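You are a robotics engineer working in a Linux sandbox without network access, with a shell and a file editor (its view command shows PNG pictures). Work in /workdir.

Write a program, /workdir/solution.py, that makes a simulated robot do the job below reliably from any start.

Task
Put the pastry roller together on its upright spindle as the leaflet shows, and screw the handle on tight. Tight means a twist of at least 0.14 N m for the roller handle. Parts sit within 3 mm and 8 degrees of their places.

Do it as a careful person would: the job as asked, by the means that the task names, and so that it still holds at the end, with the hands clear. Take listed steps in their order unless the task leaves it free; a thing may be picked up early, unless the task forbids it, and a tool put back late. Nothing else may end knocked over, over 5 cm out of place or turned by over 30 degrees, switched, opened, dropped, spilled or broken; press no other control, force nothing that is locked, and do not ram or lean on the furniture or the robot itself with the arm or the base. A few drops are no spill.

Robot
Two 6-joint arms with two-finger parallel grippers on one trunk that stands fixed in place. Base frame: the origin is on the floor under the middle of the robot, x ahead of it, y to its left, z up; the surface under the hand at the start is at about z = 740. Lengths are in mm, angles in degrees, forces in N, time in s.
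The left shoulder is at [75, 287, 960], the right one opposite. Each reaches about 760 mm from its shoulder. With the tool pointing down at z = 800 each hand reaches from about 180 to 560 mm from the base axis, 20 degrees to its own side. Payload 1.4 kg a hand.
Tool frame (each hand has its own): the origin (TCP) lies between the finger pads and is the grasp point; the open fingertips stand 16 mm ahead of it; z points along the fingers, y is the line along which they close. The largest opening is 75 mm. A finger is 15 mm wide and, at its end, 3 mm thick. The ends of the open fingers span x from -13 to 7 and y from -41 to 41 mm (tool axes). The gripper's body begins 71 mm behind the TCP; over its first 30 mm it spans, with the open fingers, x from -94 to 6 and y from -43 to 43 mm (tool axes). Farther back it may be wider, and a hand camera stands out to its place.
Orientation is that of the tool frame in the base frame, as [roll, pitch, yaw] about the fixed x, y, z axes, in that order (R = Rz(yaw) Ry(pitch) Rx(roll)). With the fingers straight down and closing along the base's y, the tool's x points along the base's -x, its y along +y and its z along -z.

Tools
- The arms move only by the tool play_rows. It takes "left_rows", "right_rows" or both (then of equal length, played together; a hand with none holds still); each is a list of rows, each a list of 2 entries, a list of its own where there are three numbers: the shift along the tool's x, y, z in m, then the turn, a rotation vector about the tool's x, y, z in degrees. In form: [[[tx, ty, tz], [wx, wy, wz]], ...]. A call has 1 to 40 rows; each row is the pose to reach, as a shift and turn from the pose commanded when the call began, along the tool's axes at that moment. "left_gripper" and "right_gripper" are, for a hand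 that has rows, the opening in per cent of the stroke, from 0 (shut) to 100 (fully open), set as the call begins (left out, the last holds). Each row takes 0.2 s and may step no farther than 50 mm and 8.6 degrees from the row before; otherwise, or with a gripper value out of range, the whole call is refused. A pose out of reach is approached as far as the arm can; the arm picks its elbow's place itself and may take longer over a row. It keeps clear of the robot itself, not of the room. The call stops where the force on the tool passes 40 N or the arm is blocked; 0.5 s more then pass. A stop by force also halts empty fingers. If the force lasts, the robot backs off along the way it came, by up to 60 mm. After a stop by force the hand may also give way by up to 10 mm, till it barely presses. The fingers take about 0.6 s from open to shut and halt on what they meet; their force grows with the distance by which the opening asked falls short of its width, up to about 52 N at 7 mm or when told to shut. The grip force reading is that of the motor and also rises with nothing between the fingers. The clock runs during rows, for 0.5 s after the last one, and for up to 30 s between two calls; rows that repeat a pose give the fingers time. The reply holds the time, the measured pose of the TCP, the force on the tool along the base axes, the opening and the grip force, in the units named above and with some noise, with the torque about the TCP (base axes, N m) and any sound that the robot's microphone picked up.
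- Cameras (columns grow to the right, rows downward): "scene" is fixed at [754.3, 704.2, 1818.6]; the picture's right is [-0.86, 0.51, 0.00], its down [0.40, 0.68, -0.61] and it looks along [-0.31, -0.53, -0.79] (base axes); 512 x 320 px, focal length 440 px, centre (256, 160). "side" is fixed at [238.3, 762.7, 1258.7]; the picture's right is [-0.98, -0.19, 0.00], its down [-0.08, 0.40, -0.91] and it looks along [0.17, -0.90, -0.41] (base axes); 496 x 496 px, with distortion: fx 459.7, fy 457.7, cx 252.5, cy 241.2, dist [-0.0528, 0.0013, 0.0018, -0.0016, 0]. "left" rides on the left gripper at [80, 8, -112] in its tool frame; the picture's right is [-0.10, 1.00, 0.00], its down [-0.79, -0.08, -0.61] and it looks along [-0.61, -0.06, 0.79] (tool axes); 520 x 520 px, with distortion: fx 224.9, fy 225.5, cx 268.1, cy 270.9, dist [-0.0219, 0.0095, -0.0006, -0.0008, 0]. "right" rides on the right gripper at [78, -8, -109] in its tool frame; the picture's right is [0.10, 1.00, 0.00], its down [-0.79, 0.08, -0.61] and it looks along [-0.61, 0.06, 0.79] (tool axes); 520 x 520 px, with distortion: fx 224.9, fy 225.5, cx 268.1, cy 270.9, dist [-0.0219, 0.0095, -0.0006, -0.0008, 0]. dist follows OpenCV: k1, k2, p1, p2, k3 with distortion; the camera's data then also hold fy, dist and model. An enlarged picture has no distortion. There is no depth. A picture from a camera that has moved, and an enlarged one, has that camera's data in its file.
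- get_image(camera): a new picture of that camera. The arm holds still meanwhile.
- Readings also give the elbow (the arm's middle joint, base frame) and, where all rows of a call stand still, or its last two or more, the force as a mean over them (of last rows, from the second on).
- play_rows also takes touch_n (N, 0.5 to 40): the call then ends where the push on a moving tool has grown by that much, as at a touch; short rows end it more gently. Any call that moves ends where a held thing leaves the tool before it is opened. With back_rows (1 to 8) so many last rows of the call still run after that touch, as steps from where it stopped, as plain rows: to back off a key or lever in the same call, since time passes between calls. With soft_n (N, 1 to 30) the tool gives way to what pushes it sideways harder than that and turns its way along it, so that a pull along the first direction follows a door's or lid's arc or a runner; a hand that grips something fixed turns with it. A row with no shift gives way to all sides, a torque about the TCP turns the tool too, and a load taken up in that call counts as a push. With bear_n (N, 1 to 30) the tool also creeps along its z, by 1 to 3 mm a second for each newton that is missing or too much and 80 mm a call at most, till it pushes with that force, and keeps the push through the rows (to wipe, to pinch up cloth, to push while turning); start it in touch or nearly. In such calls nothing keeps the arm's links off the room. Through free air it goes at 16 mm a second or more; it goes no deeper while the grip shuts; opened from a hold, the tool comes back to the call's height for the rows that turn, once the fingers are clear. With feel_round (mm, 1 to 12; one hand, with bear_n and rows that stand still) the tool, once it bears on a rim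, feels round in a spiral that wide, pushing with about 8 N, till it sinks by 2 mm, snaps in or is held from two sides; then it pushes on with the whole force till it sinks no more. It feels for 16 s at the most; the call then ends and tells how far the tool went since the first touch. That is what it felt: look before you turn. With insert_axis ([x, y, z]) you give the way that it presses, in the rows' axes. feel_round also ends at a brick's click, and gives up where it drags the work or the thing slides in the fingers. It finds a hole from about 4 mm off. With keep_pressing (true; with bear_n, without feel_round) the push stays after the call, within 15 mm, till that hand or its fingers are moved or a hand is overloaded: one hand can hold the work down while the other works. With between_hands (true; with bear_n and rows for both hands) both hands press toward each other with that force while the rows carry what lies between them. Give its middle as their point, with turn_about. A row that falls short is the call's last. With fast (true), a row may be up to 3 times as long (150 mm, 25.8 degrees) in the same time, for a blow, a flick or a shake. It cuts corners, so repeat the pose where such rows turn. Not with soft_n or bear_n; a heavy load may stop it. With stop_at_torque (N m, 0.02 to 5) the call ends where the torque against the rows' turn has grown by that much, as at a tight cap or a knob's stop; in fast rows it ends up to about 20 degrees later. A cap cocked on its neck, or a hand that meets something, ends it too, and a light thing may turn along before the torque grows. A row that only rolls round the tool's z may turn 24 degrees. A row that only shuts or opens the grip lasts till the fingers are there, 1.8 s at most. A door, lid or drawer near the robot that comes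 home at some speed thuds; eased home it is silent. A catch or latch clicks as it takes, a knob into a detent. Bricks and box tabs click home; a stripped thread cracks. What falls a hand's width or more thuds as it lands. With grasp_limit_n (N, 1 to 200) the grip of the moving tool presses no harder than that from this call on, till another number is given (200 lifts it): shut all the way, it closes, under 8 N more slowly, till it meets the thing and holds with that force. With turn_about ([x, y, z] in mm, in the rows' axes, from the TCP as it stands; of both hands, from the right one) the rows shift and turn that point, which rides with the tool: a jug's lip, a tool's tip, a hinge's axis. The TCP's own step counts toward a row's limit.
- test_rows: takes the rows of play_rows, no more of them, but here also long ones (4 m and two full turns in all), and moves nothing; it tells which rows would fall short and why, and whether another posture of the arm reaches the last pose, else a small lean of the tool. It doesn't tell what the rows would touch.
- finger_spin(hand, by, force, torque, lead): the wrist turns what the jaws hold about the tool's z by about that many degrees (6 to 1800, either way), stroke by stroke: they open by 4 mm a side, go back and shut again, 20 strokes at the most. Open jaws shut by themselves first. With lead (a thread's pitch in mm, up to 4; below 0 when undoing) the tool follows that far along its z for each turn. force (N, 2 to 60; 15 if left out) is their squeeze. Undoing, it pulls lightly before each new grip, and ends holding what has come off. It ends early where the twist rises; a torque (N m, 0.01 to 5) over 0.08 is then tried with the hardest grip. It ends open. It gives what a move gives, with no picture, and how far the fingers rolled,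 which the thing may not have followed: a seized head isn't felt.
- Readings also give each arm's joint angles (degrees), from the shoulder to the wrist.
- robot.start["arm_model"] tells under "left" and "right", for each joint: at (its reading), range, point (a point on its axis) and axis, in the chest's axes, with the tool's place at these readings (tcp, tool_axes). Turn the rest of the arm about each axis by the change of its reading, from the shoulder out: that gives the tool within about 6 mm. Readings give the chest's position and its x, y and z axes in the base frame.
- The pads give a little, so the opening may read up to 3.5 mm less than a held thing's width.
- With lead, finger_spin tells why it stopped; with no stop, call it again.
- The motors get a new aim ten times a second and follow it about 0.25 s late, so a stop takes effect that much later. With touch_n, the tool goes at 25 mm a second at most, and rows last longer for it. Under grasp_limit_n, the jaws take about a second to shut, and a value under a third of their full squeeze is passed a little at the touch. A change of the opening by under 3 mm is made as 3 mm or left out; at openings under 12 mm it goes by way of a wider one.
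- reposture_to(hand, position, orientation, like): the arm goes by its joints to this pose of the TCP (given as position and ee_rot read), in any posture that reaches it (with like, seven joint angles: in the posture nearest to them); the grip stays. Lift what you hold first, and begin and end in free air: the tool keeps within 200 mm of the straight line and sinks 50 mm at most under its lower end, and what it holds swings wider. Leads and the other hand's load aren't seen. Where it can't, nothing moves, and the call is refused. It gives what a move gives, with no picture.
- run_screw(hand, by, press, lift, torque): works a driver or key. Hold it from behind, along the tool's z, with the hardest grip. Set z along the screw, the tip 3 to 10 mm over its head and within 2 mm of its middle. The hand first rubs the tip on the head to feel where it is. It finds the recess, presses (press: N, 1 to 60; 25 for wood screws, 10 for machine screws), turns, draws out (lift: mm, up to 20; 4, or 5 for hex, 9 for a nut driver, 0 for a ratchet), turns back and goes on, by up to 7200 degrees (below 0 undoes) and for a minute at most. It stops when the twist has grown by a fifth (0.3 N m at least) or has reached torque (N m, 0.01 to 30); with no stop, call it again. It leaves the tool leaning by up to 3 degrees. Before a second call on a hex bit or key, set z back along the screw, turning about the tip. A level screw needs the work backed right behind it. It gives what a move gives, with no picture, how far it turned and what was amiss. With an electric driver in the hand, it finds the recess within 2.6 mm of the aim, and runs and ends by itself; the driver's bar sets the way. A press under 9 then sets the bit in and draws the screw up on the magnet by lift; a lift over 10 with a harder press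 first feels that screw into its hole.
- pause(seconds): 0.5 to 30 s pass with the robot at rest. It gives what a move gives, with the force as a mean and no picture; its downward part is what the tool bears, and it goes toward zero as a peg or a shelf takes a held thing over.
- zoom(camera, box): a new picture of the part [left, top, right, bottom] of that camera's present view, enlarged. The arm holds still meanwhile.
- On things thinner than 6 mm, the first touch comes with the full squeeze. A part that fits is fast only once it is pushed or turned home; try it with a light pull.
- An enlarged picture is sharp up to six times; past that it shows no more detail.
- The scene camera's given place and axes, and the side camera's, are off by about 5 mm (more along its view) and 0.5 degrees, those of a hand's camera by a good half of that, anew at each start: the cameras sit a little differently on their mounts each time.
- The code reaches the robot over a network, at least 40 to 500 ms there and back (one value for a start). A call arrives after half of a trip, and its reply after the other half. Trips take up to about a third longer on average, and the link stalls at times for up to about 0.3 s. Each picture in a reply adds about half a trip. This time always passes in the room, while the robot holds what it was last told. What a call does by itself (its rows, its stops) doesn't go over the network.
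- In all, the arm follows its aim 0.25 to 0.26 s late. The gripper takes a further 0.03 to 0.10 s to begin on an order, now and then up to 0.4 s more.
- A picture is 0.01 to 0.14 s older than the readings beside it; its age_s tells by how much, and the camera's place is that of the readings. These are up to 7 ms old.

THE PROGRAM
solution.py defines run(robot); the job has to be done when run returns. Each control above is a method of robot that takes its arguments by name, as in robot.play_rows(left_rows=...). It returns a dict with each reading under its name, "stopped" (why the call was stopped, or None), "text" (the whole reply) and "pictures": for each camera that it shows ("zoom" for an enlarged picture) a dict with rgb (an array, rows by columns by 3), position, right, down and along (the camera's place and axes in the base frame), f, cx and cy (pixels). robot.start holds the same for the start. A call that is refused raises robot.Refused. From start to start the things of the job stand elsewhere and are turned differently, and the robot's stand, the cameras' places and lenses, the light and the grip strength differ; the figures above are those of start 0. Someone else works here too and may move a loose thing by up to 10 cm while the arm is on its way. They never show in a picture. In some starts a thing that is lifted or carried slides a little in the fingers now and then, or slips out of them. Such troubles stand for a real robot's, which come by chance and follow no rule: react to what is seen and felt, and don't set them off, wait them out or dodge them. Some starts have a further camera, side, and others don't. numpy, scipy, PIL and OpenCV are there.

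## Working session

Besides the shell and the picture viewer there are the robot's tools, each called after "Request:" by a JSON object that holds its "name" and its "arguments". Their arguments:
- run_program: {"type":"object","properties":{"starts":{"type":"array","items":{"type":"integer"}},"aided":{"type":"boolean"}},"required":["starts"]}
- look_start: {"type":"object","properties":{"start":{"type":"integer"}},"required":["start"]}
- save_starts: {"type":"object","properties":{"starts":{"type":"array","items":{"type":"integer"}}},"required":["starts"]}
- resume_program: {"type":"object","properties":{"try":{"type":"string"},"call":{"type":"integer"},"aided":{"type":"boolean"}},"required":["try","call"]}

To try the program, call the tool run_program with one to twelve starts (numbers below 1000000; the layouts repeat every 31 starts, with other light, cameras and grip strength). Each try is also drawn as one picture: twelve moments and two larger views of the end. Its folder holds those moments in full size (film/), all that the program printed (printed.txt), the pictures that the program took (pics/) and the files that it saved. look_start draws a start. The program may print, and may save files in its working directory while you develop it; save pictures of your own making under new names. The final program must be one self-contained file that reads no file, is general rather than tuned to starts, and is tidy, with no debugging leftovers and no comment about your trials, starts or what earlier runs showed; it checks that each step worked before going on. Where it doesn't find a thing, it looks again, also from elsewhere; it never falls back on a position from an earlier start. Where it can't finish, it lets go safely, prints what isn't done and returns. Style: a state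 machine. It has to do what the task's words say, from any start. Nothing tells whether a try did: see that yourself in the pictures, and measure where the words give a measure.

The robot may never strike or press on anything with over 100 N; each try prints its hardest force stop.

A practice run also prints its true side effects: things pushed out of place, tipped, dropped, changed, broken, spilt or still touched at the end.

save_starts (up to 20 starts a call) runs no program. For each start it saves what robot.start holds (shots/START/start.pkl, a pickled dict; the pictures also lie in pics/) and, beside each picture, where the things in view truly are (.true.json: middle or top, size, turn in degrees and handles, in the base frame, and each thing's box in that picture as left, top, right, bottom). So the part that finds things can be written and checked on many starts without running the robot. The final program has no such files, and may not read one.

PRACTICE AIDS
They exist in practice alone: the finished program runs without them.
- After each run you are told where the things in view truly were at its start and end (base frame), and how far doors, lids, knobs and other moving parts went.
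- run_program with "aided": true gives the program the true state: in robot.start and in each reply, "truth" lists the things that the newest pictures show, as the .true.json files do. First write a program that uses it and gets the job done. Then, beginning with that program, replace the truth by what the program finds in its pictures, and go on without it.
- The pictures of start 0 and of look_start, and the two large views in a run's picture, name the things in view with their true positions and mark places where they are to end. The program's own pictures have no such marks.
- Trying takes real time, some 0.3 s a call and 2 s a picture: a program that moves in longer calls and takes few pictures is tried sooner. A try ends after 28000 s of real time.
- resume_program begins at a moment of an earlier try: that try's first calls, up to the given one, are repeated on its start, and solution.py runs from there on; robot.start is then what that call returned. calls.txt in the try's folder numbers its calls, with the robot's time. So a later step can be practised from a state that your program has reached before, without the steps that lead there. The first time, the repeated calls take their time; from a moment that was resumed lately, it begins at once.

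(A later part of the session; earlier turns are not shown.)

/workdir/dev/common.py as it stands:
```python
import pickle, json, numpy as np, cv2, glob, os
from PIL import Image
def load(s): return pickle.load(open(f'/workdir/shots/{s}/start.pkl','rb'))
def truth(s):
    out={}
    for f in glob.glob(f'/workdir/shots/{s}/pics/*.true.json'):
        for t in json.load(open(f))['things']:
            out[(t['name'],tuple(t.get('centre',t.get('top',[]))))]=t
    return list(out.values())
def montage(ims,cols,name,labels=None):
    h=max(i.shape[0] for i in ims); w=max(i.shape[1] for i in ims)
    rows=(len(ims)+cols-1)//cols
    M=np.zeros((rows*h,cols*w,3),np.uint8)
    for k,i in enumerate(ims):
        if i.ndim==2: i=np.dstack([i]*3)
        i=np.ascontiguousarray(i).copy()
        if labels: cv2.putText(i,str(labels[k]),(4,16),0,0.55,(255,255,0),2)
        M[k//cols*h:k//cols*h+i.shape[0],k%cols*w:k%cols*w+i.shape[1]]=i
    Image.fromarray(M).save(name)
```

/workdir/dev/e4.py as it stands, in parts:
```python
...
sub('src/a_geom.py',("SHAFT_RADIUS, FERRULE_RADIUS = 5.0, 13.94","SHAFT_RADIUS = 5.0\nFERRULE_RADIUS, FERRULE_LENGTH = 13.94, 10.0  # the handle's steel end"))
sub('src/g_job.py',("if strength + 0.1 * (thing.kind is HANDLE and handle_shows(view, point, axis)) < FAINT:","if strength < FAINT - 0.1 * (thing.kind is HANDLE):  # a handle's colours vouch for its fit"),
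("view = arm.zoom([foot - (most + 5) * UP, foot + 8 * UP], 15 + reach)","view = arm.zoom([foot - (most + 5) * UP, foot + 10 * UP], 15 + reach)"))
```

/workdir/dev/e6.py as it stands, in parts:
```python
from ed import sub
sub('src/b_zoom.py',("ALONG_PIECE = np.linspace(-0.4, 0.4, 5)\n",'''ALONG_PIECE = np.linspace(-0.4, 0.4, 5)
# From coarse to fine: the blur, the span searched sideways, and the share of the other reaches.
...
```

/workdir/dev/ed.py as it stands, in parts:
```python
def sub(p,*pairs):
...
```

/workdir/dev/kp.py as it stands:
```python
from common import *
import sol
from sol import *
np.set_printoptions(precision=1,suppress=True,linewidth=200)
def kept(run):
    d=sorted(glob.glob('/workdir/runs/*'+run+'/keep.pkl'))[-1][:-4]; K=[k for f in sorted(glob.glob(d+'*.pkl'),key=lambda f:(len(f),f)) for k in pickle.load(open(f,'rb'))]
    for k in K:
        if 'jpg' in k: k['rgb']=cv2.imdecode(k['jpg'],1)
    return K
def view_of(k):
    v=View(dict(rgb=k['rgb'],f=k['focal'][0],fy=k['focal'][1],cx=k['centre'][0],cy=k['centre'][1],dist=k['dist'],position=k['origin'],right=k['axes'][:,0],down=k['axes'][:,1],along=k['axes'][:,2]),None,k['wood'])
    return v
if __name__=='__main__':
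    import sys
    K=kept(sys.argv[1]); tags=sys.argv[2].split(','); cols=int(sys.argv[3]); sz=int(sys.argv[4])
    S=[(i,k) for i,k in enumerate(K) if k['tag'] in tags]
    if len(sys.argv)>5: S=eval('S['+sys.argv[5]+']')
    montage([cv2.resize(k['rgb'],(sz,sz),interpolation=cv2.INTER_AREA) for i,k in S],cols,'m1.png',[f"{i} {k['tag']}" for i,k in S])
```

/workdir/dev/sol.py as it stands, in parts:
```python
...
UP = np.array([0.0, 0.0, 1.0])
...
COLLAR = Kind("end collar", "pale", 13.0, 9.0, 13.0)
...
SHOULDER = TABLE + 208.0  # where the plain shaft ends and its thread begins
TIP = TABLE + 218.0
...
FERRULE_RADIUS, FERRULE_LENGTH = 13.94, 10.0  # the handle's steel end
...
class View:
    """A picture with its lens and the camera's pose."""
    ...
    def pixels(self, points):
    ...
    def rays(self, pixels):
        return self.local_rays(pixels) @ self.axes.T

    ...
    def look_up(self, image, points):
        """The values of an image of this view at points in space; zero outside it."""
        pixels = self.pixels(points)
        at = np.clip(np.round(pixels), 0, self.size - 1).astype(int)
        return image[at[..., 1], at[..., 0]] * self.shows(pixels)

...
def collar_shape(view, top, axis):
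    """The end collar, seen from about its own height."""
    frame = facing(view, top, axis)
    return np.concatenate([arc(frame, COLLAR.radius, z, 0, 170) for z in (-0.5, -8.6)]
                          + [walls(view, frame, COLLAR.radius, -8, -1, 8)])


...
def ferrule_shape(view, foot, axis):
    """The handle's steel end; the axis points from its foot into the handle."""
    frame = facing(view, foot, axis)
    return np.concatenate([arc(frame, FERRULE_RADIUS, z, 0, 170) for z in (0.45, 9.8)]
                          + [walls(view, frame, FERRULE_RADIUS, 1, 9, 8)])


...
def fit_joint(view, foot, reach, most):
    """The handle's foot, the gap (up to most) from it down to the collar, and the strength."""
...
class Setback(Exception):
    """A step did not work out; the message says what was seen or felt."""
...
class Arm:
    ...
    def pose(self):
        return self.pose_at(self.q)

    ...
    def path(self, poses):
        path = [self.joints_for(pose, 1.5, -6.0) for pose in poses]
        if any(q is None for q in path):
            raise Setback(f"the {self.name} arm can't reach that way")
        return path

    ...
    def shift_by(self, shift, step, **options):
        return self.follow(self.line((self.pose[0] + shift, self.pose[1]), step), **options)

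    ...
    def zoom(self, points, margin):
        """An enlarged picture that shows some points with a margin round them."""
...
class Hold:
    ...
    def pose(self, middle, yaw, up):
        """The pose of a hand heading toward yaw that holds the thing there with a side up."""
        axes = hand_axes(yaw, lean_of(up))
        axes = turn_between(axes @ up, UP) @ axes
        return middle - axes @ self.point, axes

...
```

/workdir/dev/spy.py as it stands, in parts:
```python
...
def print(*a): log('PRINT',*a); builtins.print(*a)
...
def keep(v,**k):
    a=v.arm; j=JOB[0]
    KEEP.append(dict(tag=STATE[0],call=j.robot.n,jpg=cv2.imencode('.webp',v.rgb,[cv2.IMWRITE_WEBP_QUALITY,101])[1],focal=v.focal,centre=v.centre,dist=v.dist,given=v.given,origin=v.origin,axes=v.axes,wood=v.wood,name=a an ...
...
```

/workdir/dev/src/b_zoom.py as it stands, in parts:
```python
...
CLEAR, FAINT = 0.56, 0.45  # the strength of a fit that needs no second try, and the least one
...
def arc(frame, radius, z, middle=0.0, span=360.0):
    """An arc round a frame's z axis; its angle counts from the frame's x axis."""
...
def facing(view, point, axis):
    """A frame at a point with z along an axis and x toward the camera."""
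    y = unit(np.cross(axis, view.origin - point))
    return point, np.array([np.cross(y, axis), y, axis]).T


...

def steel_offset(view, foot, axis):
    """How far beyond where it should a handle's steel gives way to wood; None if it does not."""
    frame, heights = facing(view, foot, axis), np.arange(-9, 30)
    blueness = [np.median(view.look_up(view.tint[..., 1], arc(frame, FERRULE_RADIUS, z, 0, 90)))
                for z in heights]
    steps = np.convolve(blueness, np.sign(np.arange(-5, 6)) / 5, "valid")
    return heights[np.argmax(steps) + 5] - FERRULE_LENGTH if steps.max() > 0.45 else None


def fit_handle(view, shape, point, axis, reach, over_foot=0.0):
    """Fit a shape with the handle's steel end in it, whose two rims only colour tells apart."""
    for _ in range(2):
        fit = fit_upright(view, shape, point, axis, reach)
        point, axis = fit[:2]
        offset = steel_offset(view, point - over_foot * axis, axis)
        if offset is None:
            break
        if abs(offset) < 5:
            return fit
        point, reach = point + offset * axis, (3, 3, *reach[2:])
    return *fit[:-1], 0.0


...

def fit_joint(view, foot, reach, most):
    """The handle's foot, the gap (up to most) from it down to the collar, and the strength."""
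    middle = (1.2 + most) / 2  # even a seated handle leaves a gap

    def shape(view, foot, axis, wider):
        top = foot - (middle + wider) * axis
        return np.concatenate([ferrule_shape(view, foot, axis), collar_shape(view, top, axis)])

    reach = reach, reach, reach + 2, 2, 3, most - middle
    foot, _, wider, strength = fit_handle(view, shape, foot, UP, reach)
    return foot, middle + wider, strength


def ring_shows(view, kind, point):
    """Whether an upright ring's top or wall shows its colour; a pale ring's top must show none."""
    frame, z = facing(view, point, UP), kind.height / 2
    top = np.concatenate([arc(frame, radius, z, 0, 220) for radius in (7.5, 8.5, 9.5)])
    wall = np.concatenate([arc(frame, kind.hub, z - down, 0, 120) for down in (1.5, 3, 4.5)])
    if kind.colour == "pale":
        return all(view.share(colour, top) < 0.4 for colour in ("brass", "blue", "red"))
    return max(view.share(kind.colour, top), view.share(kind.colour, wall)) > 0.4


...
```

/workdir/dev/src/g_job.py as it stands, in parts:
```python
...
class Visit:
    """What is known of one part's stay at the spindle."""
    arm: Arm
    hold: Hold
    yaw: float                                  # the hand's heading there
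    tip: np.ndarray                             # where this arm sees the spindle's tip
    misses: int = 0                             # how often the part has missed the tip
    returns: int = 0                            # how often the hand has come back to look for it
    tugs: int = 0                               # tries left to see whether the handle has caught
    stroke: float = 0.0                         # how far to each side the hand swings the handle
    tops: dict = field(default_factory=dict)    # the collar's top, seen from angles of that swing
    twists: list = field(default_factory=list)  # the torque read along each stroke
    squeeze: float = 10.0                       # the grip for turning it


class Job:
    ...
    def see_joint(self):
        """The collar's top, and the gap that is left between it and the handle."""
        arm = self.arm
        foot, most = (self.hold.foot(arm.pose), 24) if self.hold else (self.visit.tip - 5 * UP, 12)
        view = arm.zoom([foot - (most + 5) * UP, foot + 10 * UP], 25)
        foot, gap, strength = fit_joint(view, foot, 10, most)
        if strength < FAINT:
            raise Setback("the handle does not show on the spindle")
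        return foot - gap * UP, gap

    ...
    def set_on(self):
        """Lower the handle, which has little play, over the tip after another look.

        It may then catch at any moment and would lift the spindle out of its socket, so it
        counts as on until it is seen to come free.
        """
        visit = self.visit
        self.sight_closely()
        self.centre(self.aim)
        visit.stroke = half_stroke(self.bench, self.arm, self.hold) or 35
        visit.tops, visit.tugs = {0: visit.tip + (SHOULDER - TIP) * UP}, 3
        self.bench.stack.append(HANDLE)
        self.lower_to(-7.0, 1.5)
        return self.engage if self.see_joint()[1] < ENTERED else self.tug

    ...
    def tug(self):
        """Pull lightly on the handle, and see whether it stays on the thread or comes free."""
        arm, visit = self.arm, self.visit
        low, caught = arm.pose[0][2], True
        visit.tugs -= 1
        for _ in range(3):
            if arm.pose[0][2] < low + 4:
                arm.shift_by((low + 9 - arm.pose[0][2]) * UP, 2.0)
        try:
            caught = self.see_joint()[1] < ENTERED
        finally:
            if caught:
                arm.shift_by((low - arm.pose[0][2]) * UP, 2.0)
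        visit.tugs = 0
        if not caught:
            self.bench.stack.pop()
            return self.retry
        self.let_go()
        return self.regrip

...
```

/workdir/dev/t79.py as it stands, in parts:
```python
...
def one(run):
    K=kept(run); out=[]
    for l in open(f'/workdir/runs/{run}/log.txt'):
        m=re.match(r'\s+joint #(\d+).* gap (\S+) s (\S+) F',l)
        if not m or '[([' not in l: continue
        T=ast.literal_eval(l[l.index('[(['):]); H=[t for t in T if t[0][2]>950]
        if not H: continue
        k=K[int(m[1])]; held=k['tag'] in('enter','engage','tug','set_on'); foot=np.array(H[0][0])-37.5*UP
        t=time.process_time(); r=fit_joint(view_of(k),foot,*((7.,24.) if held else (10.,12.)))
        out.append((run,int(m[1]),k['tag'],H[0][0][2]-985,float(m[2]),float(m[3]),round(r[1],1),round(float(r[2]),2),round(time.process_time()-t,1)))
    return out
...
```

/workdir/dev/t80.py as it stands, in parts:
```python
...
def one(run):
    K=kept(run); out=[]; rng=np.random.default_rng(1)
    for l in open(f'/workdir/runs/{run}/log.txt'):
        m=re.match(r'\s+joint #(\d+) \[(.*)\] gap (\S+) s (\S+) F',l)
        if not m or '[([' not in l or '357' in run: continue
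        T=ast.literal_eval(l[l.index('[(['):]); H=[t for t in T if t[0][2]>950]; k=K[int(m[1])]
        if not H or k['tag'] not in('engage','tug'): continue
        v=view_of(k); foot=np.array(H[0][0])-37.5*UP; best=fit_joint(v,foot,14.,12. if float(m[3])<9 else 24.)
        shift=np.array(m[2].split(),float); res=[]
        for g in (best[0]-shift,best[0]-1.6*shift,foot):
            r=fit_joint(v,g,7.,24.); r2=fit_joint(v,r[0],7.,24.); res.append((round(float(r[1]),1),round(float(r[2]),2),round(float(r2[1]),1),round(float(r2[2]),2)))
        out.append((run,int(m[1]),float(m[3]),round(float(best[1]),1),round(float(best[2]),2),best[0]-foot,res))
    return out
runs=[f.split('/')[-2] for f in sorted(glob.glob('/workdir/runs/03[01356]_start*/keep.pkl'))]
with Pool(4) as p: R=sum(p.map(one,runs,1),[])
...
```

View /tmp/m.png

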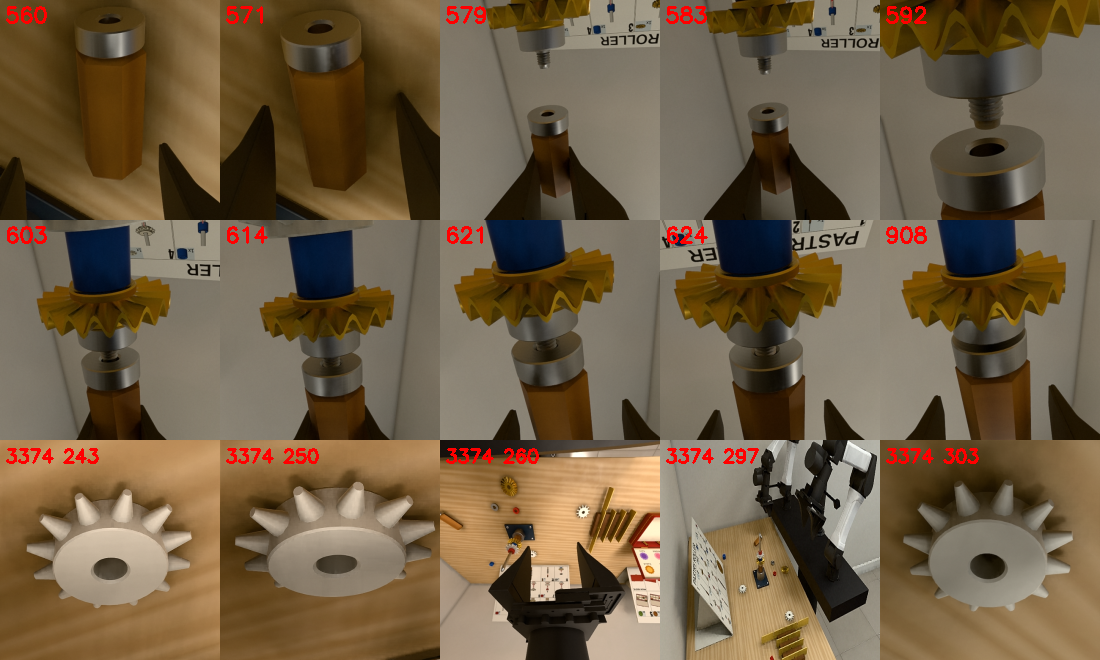

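```bash
cd /workdir/runs/037_start3107; python3 - <<'EOF'
import cv2,numpy as np,glob
al=sorted(glob.glob('pics/*.png')); print(' '.join(f[5:-4] for f in al if int(f[5:8])>415))
fs=sorted(glob.glob('pics/*_zoom.png'))[-20:-10]
ims=[]
for f in fs:
    im=cv2.resize(cv2.imread(f),(240,240),interpolation=cv2.INTER_AREA); cv2.putText(im,f[5:8],(5,22),0,0.7,(0,0,255),2); ims.append(im)
cv2.imwrite('/tmp/m.png',np.vstack([np.hstack(ims[i:i+5]) for i in(0,5)]))
EOF
```

```text
423_zoom 428_left 429_zoom 434_zoom 440_zoom 453_zoom 459_right 460_zoom 465_zoom 476_zoom 487_zoom 498_zoom 506_zoom 512_zoom 520_zoom 523_right 527_right 530_right 533_right 536_right 541_left 544_left 547_left 550_left 553_left 554_scene 555_side 559_left 560_zoom 571_zoom 579_zoom 583_zoom 592_zoom 603_zoom 614_zoom 621_zoom 624_zoom 908_zoom
```

View /tmp/m.png

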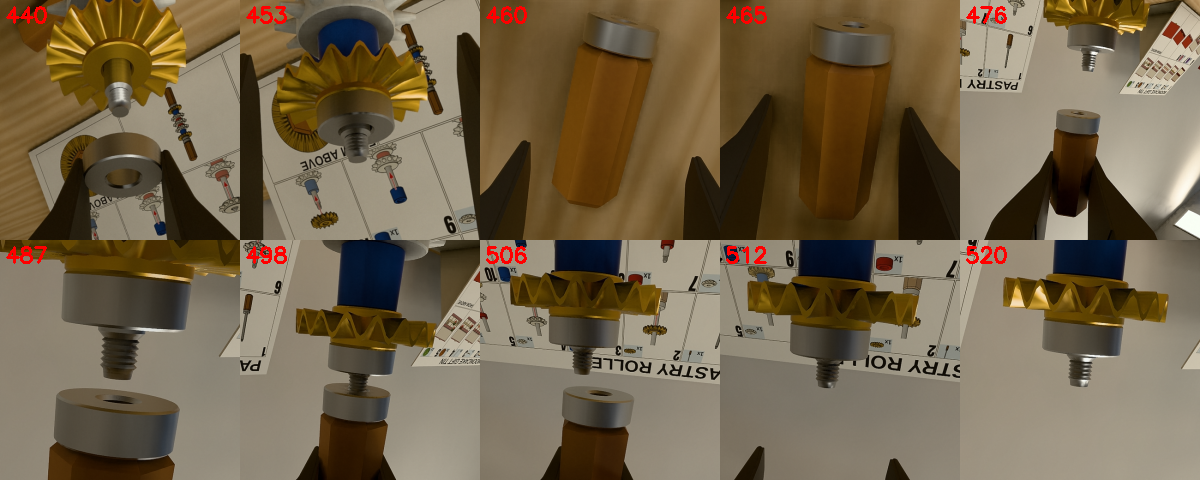

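```bash
cd /workdir/dev; cat > t81.py <<'EOF'
from kp import *
import json
def pic(f):
    d=json.load(open(f[:-4]+'.json')); d['rgb']=cv2.imread(f)[...,::-1].copy(); return d
def run_view(run,n):
    d=f'/workdir/runs/{run}/pics/'; wide=[f for f in sorted(glob.glob(d+'*_left.png')+glob.glob(d+'*_right.png'),key=lambda f:int(f[len(d):].split('_')[0])) if int(f[len(d):].split('_')[0])<n]
    name=wide[-1].split('_')[-1]; wood=np.median([View(pic(f)).wood for f in wide[2:13] if f.endswith(name)],axis=0)
    return View(pic(d+f'{n:03d}_zoom.png'),None,wood)
def guess_of(v,dist=118):
    return v.origin+dist*v.rays(v.size/2)[0]+9.5*UP
if __name__=='__main__':
    ims=[]
    for n in 498,506:
        v=run_view('037_start3107',n)
        for dist in 105,112,119,126,133:
            r=fit_joint(v,guess_of(v,dist),10,24); print(n,dist,round(np.linalg.norm(r[0]-v.origin),1),round(r[1],1),round(float(r[2]),2))
        for most in 12,24:
            r=fit_joint(v,guess_of(v),10,most); print('  most',most,round(r[1],1),round(float(r[2]),2)); im=v.rgb[...,::-1].copy()
            for p in v.pixels(np.concatenate([ferrule_shape(v,r[0],UP),collar_shape(v,r[0]-r[1]*UP,UP)])).reshape(-1,2): cv2.circle(im,tuple(p.round().astype(int)),1,(0,255,0),-1)
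            ims.append(cv2.resize(im,(300,300),interpolation=cv2.INTER_AREA))
    cv2.imwrite('/tmp/m.png',np.hstack(ims))
EOF
python3 t81.py
```

```text
498 105 131.3 7.9 0.73
498 112 127.2 17.7 0.64
498 119 129.4 7.9 0.67
498 126 127.1 7.4 0.72
498 133 127.5 7.4 0.72
  most 12 7.6 0.71
  most 24 7.9 0.66
506 105 122.4 9.2 0.48
506 112 122.5 9.2 0.48
506 119 123.2 9.3 0.49
506 126 135.5 11.8 0.52
506 133 135.4 12.0 0.52
  most 12 9.2 0.48
  most 24 9.2 0.48
```

View /tmp/m.png

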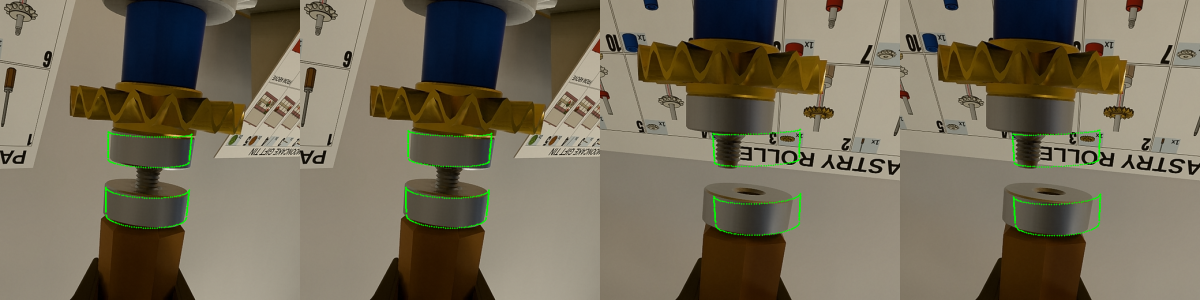

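```bash
cd /workdir/dev; rm -rf src_v10; cp -r src src_v10; cat > /tmp/e.py <<'EOF'
import sys; sys.path.insert(0,'/workdir/dev')
from ed import sub
sub('src/b_zoom.py',
(('''def steel_offset(view, foot, axis):''','''def fit_handle('''),
'''def steel_ends(view, foot, axis, start, end):
    """Where along an axis from the handle's foot steel gives way to wood or brass; else NaN."""
    frame, heights = facing(view, foot, axis), np.arange(start - 5, end + 6)
    blueness = [np.median(view.look_up(view.tint[..., 1], arc(frame, FERRULE_RADIUS, z, 0, 90)))
                for z in heights]
    steps = np.convolve(np.minimum(blueness, 0.5), np.sign(np.arange(-5, 6)) / 5, "valid")
    return start + np.argmax(steps) if steps.max() > 0.45 else np.nan


'''),
('''        offset = steel_offset(view, point - over_foot * axis, axis)
        if offset is None:
''','''        offset = steel_ends(view, point - over_foot * axis, axis, -4, 24) - FERRULE_LENGTH
        if np.isnan(offset):
'''),
(('''def fit_joint(view, foot, reach, most):''','''def ring_shows'''),
'''def rough_gap(view, foot):
    """The gap from the handle to the collar, by the wood above it and the brass below; else NaN."""
    return (steel_ends(view, foot, UP, -4, 24) - FERRULE_LENGTH
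            + steel_ends(view, foot, -UP, 4, 38) - COLLAR.height)


def fit_joint(view, foot):
    """The handle's foot and the gap from it down to the collar.

    Edges tell these finely if the handle stands on the spindle; if it hangs free, only colour does.
    """
    def shape(view, foot, axis, wider):
        top = foot - (6.6 + wider) * axis
        return np.concatenate([ferrule_shape(view, foot, axis), collar_shape(view, top, axis)])

    seen, _, wider, strength = fit_handle(view, shape, foot, UP, (10, 10, 12, 2, 3, 5.4))
    if strength > FAINT and abs(rough_gap(view, seen) - 6.6 - wider) < 4.5:
        return seen, 6.6 + wider
    gap = rough_gap(view, foot)
    if gap > 12:
        return foot, gap
    raise Setback("the handle does not show on the spindle")


'''))
sub('src/g_job.py',
(('''        arm = self.arm
        foot, most = (self.hold''','''        return foot - gap * UP, gap'''),
'''        foot = self.hold.foot(self.arm.pose) if self.hold else self.visit.tip - 5 * UP
        foot, gap = fit_joint(self.arm.zoom([foot - 24 * UP, foot + 10 * UP], 25), foot)
'''),
('''        low, caught = arm.pose[0][2], True
        visit.tugs -= 1
        for _ in range(3):
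            if arm.pose[0][2] < low + 4:
                arm.shift_by((low + 9 - arm.pose[0][2]) * UP, 2.0)
''','''        low, caught = arm.pose[0][2], True
        high = low + visit.tugs.pop(0)
        for _ in range(3):
            if arm.pose[0][2] < high - 5:
                arm.shift_by((high - arm.pose[0][2]) * UP, 2.0)
'''),
('        visit.tugs = 0\n','        visit.tugs.clear()\n'),
('(SHOULDER - TIP) * UP}, 3\n','(SHOULDER - TIP) * UP}, [9, 12, 15]\n'),
('''    tugs: int = 0                               # tries left to see whether the handle has caught''',
 '''    tugs: list = field(default_factory=list)    # lifts left to see whether the handle has caught'''))
EOF
python3 /tmp/e.py; ./build.sh; python3 lint.py
cat > t82.py <<'EOF'
from t81 import *
import re,ast,collections
from multiprocessing import Pool
def fj(v,g):
    try: r=fit_joint(v,g); return round(float(r[1]),1),float(rough_gap(v,r[0])),float(rough_gap(v,g))
    except Setback: return np.nan,np.nan,float(rough_gap(v,g))
def one(run):
    K=kept(run); out=[]
    for l in open(f'/workdir/runs/{run}/log.txt'):
        m=re.match(r'\s+joint #(\d+).* gap (\S+) s (\S+) F',l)
        if not m or '[([' not in l: continue
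        H=[t for t in ast.literal_eval(l[l.index('[(['):]) if t[0][2]>950]
        if H: k=K[int(m[1])]; out.append((run,int(m[1]),k['tag'],H[0][0][2]-985,*fj(view_of(k),np.array(H[0][0])-37.5*UP)))
    return out
def two(a):
    v=run_view(*a); return a,[fj(v,guess_of(v,d)-2.5*UP)[0] for d in(112,119,126,133)]
runs=[f.split('/')[-2] for f in sorted(glob.glob('/workdir/runs/03[01356]_start*/keep.pkl'))]
with Pool(4) as p:
    R=sum(p.map(one,runs,1),[])
    for r in p.map(two,[('037_start3107',n) for n in(498,506,512,520,603,614,908)]+[('034_start2465',604)]+[('034_start2382',n) for n in(521,548,564)]): print(*r)
print(len(R),'rough-fit',np.nanpercentile([r[5]-r[4] for r in R],[0,2,50,98,100]),'rough at guess, entered',np.nanpercentile([r[6] for r in R if r[3]==7],[0,50,100]))
for r in R:
    if not abs(r[4]-r[3])<=1.5: print(*r)
EOF
timeout 570 python3 t82.py
```

```text
2031 lines; [(100, 0), (104, 0), (108, 0), (110, 0)]
('037_start3107', 498) [7.3, 7.4, 7.6, 7.4]
('037_start3107', 506) [15.0, 17.0, 20.0, 21.0]
('037_start3107', 512) [nan, nan, nan, nan]
('037_start3107', 520) [nan, nan, nan, nan]
('037_start3107', 603) [nan, nan, nan, nan]
('037_start3107', 614) [8.5, 7.1, 8.5, 8.3]
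('037_start3107', 908) [2.0, 2.0, 3.0, 3.2]
('034_start2465', 604) [7.4, 7.6, 15.0, 7.6]
('034_start2382', 521) [9.5, 9.9, 9.9, 9.7]
('034_start2382', 548) [8.5, 8.8, 8.7, 8.9]
('034_start2382', 564) [9.4, 9.5, 9.5, 9.6]
168 rough-fit [-1.1 -1.1 -0.1  0.8  1.4] rough at guess, entered [ 4.  6. 15.]
030_start17 86 engage 10.0 6.9 7.0 6.0
030_start338 73 enter 10.0 11.7 12.0 9.0
031_start357 106 enter 12.0 10.2 11.0 9.0
031_start357 122 enter 12.0 9.0 9.0 9.0
031_start357 123 engage 3.0 1.4 2.0 3.0
035_start1440 3 tug 17.0 15.0 15.0 15.0
```

```bash
cd /workdir/dev; cat > t83.py <<'EOF'
from t81 import *
def shape(view, foot, axis, wider):
    return np.concatenate([ferrule_shape(view, foot, axis), collar_shape(view, foot - (6.6 + wider) * axis, axis)])
ims=[]
for run,n,ds in ('037_start3107',603,(133,140,147)),('037_start3107',614,(119,133,140)),('034_start2465',604,(112,119,126)):
    v=run_view(run,n)
    for d in ds:
        g=guess_of(v,d)-2.5*UP; s,ax,w,st=fit_handle(v,shape,g,UP,(10,10,12,2,3,5.4))
        print(n,d,s-g,round(6.6+w,1),round(float(st),2),'seen',steel_ends(v,s,UP,-4,24),steel_ends(v,s,-UP,4,38),'guess',steel_ends(v,g,UP,-4,24),steel_ends(v,g,-UP,4,38))
    fr=facing(v,g,-UP); print(' '.join('%d'%round(10*np.median(v.look_up(v.tint[...,1],arc(fr,FERRULE_RADIUS,z,0,90)))) for z in range(-16,44)))
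    im=v.rgb[...,::-1].copy()
    for p in v.pixels(shape(v,s,ax,w)).reshape(-1,2): cv2.circle(im,tuple(p.round().astype(int)),1,(0,255,0),-1)
    cv2.circle(im,tuple(v.pixels(g).round().astype(int)),4,(0,0,255),-1); ims.append(cv2.resize(im,(300,300),interpolation=cv2.INTER_AREA))
cv2.imwrite('/tmp/m.png',np.hstack(ims))
EOF
python3 t83.py
```

```text
603 133 [  0.9 -10.9  -7.3] 8.3 0.0 seen nan 4 guess 19 12
603 140 [ 15.1 -15.4  -1.3] 11.0 0.0 seen nan 4 guess 21 12
603 147 [  9.2 -12.1  -4.4] 10.6 0.0 seen nan 4 guess 23 12
2 2 2 2 2 0 0 0 1 1 1 1 2 2 2 2 2 2 2 3 3 3 3 3 3 3 2 2 -6 -10 -14 -15 -16 -15 -16 -16 -15 -15 -15 -14 -14 -15 -15 -15 -16 5 11 11 11 11 11 11 11 11 11 11 11 11 11 11
614 119 [-0.2  2.1  7. ] 7.1 0.53 seen 10 17 guess 18 10
614 133 [-5.7 14.2  2.2] 8.3 0.53 seen 10 17 guess 23 9
614 140 [ -2.3 -10.2  -5.9] 7.9 0.0 seen nan nan guess 24 9
3 3 3 3 0 -2 0 0 0 0 0 0 1 1 1 3 3 3 3 3 3 3 3 3 3 -8 -14 -15 -15 -14 -14 -16 -15 -15 -14 -14 -14 -14 -15 -16 -17 -3 11 11 11 11 11 11 11 11 11 11 11 11 11 11 11 11 11 11
604 112 [-8.4  4.3  3.7] 7.4 0.62 seen 10 17 guess 18 11
604 119 [-14.6   6.8   2.8] 7.6 0.6 seen 10 17 guess 20 12
604 126 [31.4 -4.2 21.2] 3.5 0.0 seen 15 27 guess 22 12
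3 3 3 3 3 3 2 -3 2 2 2 2 2 2 2 3 2 3 3 3 3 3 3 3 3 3 2 2 -14 -17 -18 -16 -16 -16 -16 -16 -16 -16 -16 -15 -17 -19 -19 -13 10 11 10 10 10 10 10 10 10 10 10 10 0 0 0 0
```

View /tmp/m.png

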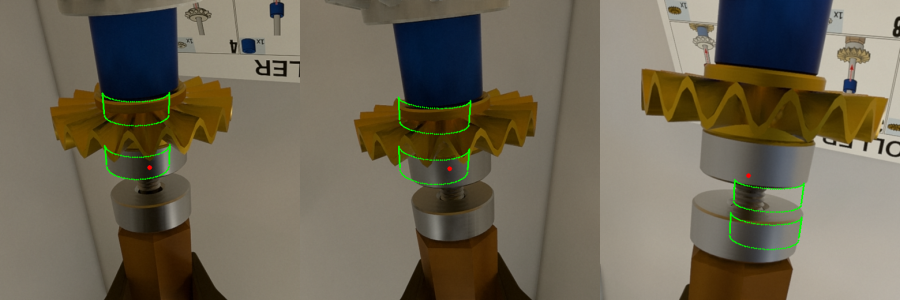

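```bash
cd /workdir/dev; ls; wc -l src/*.py; diff -r src_v10 src; cat t82.py; cat t81.py
```

```text
build.sh
c3.py
camerr.py
col.py
col2.py
common.py
det0.py
dset.py
e1.py
e2.py
e3.py
e4.py
e5.py
e6.py
ed.py
f1.py
f2.py
kp.py
lib0.py
lint.py
m1.png
m2.png
o1.txt
o2.txt
obs.pkl
p1.py
p2.py
p3.py
p4.py
p5.py
p6.py
p7.py
p8.py
p9.py
poseerr.pkl
q1.py
q2.py
q3.py
q4.py
q5.py
rebuild.py
show.py
snaps.py
sol.py
sol_old.py
solution_032.py
solution_034.py
solution_037.py
spy.py
src
src_v10
src_v3
src_v4
src_v5
src_v6
src_v7
src_v8
src_v9
stat1.py
stat2.py
t10.py
t11.py
t12.py
t13.py
t14.py
t15.py
t16.py
t17.py
t18.py
t19.py
t20.py
t21.py
t22.py
t23.py
t24.py
t25.py
t26.py
t27.py
t28.py
t29.py
t3.py
t30.py
t31.py
t32.py
t33.py
t34.py
t35.py
t36.py
t37.py
t38.py
t39.py
t4.py
t40.py
t41.py
t42.py
t43.py
t44.py
t45.py
t46.py
t47.py
t48.py
t49.py
t5.py
t50.py
t51.py
t52.py
t53.py
t54.py
t55.py
t6.py
t60.py
t61.py
t62.py
t63.py
t64.py
t65.py
t66.py
t67.py
t68.py
t69.py
t7.py
t70.py
t71.py
t72.py
t73.py
t74.py
t75.py
t76.py
t77.py
t78.py
t79.py
t8.py
t80.py
t81.py
t82.py
t83.py
t9.py
t_ik.py
  179 src/a_geom.py
  218 src/b_view.py
  265 src/b_zoom.py
  220 src/c_arm.py
  165 src/d_survey.py
  200 src/e_room.py
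  212 src/f_plan.py
  571 src/g_job.py
 2030 total
diff -r src_v10/b_zoom.py src/b_zoom.py
166,168c166,168
< def steel_offset(view, foot, axis):
<     """How far beyond where it should a handle's steel gives way to wood; None if it does not."""
<     frame, heights = facing(view, foot, axis), np.arange(-9, 30)
---
> def steel_ends(view, foot, axis, start, end):
>     """Where along an axis from the handle's foot steel gives way to wood or brass; else NaN."""
>     frame, heights = facing(view, foot, axis), np.arange(start - 5, end + 6)
171,172c171,172
<     steps = np.convolve(blueness, np.sign(np.arange(-5, 6)) / 5, "valid")
<     return heights[np.argmax(steps) + 5] - FERRULE_LENGTH if steps.max() > 0.45 else None
---
>     steps = np.convolve(np.minimum(blueness, 0.5), np.sign(np.arange(-5, 6)) / 5, "valid")
>     return start + np.argmax(steps) if steps.max() > 0.45 else np.nan
180,181c180,181
<         offset = steel_offset(view, point - over_foot * axis, axis)
<         if offset is None:
---
>         offset = steel_ends(view, point - over_foot * axis, axis, -4, 24) - FERRULE_LENGTH
>         if np.isnan(offset):
223,225c223,226
< def fit_joint(view, foot, reach, most):
<     """The handle's foot, the gap (up to most) from it down to the collar, and the strength."""
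<     middle = (1.2 + most) / 2  # even a seated handle leaves a gap
---
> def rough_gap(view, foot):
>     """The gap from the handle to the collar, by the wood above it and the brass below; else NaN."""
>     return (steel_ends(view, foot, UP, -4, 24) - FERRULE_LENGTH
>             + steel_ends(view, foot, -UP, 4, 38) - COLLAR.height)
226a228,233
> 
> def fit_joint(view, foot):
>     """The handle's foot and the gap from it down to the collar.
> 
>     Edges tell these finely if the handle stands on the spindle; if it hangs free, only colour does.
>     """
228c235
<         top = foot - (middle + wider) * axis
---
>         top = foot - (6.6 + wider) * axis
231,233c238,244
<     reach = reach, reach, reach + 2, 2, 3, most - middle
<     foot, _, wider, strength = fit_handle(view, shape, foot, UP, reach)
<     return foot, middle + wider, strength
---
>     seen, _, wider, strength = fit_handle(view, shape, foot, UP, (10, 10, 12, 2, 3, 5.4))
>     if strength > FAINT and abs(rough_gap(view, seen) - 6.6 - wider) < 4.5:
>         return seen, 6.6 + wider
>     gap = rough_gap(view, foot)
>     if gap > 12:
>         return foot, gap
>     raise Setback("the handle does not show on the spindle")
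diff -r src_v10/g_job.py src/g_job.py
21c21
<     tugs: int = 0                               # tries left to see whether the handle has caught
---
>     tugs: list = field(default_factory=list)    # lifts left to see whether the handle has caught
405,410c405,406
<         arm = self.arm
<         foot, most = (self.hold.foot(arm.pose), 24) if self.hold else (self.visit.tip - 5 * UP, 12)
<         view = arm.zoom([foot - (most + 5) * UP, foot + 10 * UP], 25)
<         foot, gap, strength = fit_joint(view, foot, 10, most)
<         if strength < FAINT:
<             raise Setback("the handle does not show on the spindle")
---
>         foot = self.hold.foot(self.arm.pose) if self.hold else self.visit.tip - 5 * UP
>         foot, gap = fit_joint(self.arm.zoom([foot - 24 * UP, foot + 10 * UP], 25), foot)
432c428
<         visit.tops, visit.tugs = {0: visit.tip + (SHOULDER - TIP) * UP}, 3
---
>         visit.tops, visit.tugs = {0: visit.tip + (SHOULDER - TIP) * UP}, [9, 12, 15]
448c444
<         visit.tugs -= 1
---
>         high = low + visit.tugs.pop(0)
450,451c446,447
<             if arm.pose[0][2] < low + 4:
<                 arm.shift_by((low + 9 - arm.pose[0][2]) * UP, 2.0)
---
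>             if arm.pose[0][2] < high - 5:
>                 arm.shift_by((high - arm.pose[0][2]) * UP, 2.0)
457c453
<         visit.tugs = 0
---
>         visit.tugs.clear()
from t81 import *
import re,ast,collections
from multiprocessing import Pool
def fj(v,g):
    try: r=fit_joint(v,g); return round(float(r[1]),1),float(rough_gap(v,r[0])),float(rough_gap(v,g))
    except Setback: return np.nan,np.nan,float(rough_gap(v,g))
def one(run):
    K=kept(run); out=[]
    for l in open(f'/workdir/runs/{run}/log.txt'):
        m=re.match(r'\s+joint #(\d+).* gap (\S+) s (\S+) F',l)
        if not m or '[([' not in l: continue
        H=[t for t in ast.literal_eval(l[l.index('[(['):]) if t[0][2]>950]
        if H: k=K[int(m[1])]; out.append((run,int(m[1]),k['tag'],H[0][0][2]-985,*fj(view_of(k),np.array(H[0][0])-37.5*UP)))
    return out
def two(a):
    v=run_view(*a); return a,[fj(v,guess_of(v,d)-2.5*UP)[0] for d in(112,119,126,133)]
runs=[f.split('/')[-2] for f in sorted(glob.glob('/workdir/runs/03[01356]_start*/keep.pkl'))]
with Pool(4) as p:
    R=sum(p.map(one,runs,1),[])
    for r in p.map(two,[('037_start3107',n) for n in(498,506,512,520,603,614,908)]+[('034_start2465',604)]+[('034_start2382',n) for n in(521,548,564)]): print(*r)
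print(len(R),'rough-fit',np.nanpercentile([r[5]-r[4] for r in R],[0,2,50,98,100]),'rough at guess, entered',np.nanpercentile([r[6] for r in R if r[3]==7],[0,50,100]))
for r in R:
    if not abs(r[4]-r[3])<=1.5: print(*r)
from kp import *
import json
def pic(f):
    d=json.load(open(f[:-4]+'.json')); d['rgb']=cv2.imread(f)[...,::-1].copy(); return d
def run_view(run,n):
    d=f'/workdir/runs/{run}/pics/'; wide=[f for f in sorted(glob.glob(d+'*_left.png')+glob.glob(d+'*_right.png'),key=lambda f:int(f[len(d):].split('_')[0])) if int(f[len(d):].split('_')[0])<n]
    name=wide[-1].split('_')[-1]; wood=np.median([View(pic(f)).wood for f in wide[2:13] if f.endswith(name)],axis=0)
    return View(pic(d+f'{n:03d}_zoom.png'),None,wood)
def guess_of(v,dist=118):
    return v.origin+dist*v.rays(v.size/2)[0]+9.5*UP
if __name__=='__main__':
    ims=[]
    for n in 498,506:
        v=run_view('037_start3107',n)
        for dist in 105,112,119,126,133:
            r=fit_joint(v,guess_of(v,dist),10,24); print(n,dist,round(np.linalg.norm(r[0]-v.origin),1),round(r[1],1),round(float(r[2]),2))
        for most in 12,24:
            r=fit_joint(v,guess_of(v),10,most); print('  most',most,round(r[1],1),round(float(r[2]),2)); im=v.rgb[...,::-1].copy()
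            for p in v.pixels(np.concatenate([ferrule_shape(v,r[0],UP),collar_shape(v,r[0]-r[1]*UP,UP)])).reshape(-1,2): cv2.circle(im,tuple(p.round().astype(int)),1,(0,255,0),-1)
            ims.append(cv2.resize(im,(300,300),interpolation=cv2.INTER_AREA))
    cv2.imwrite('/tmp/m.png',np.hstack(ims))
```

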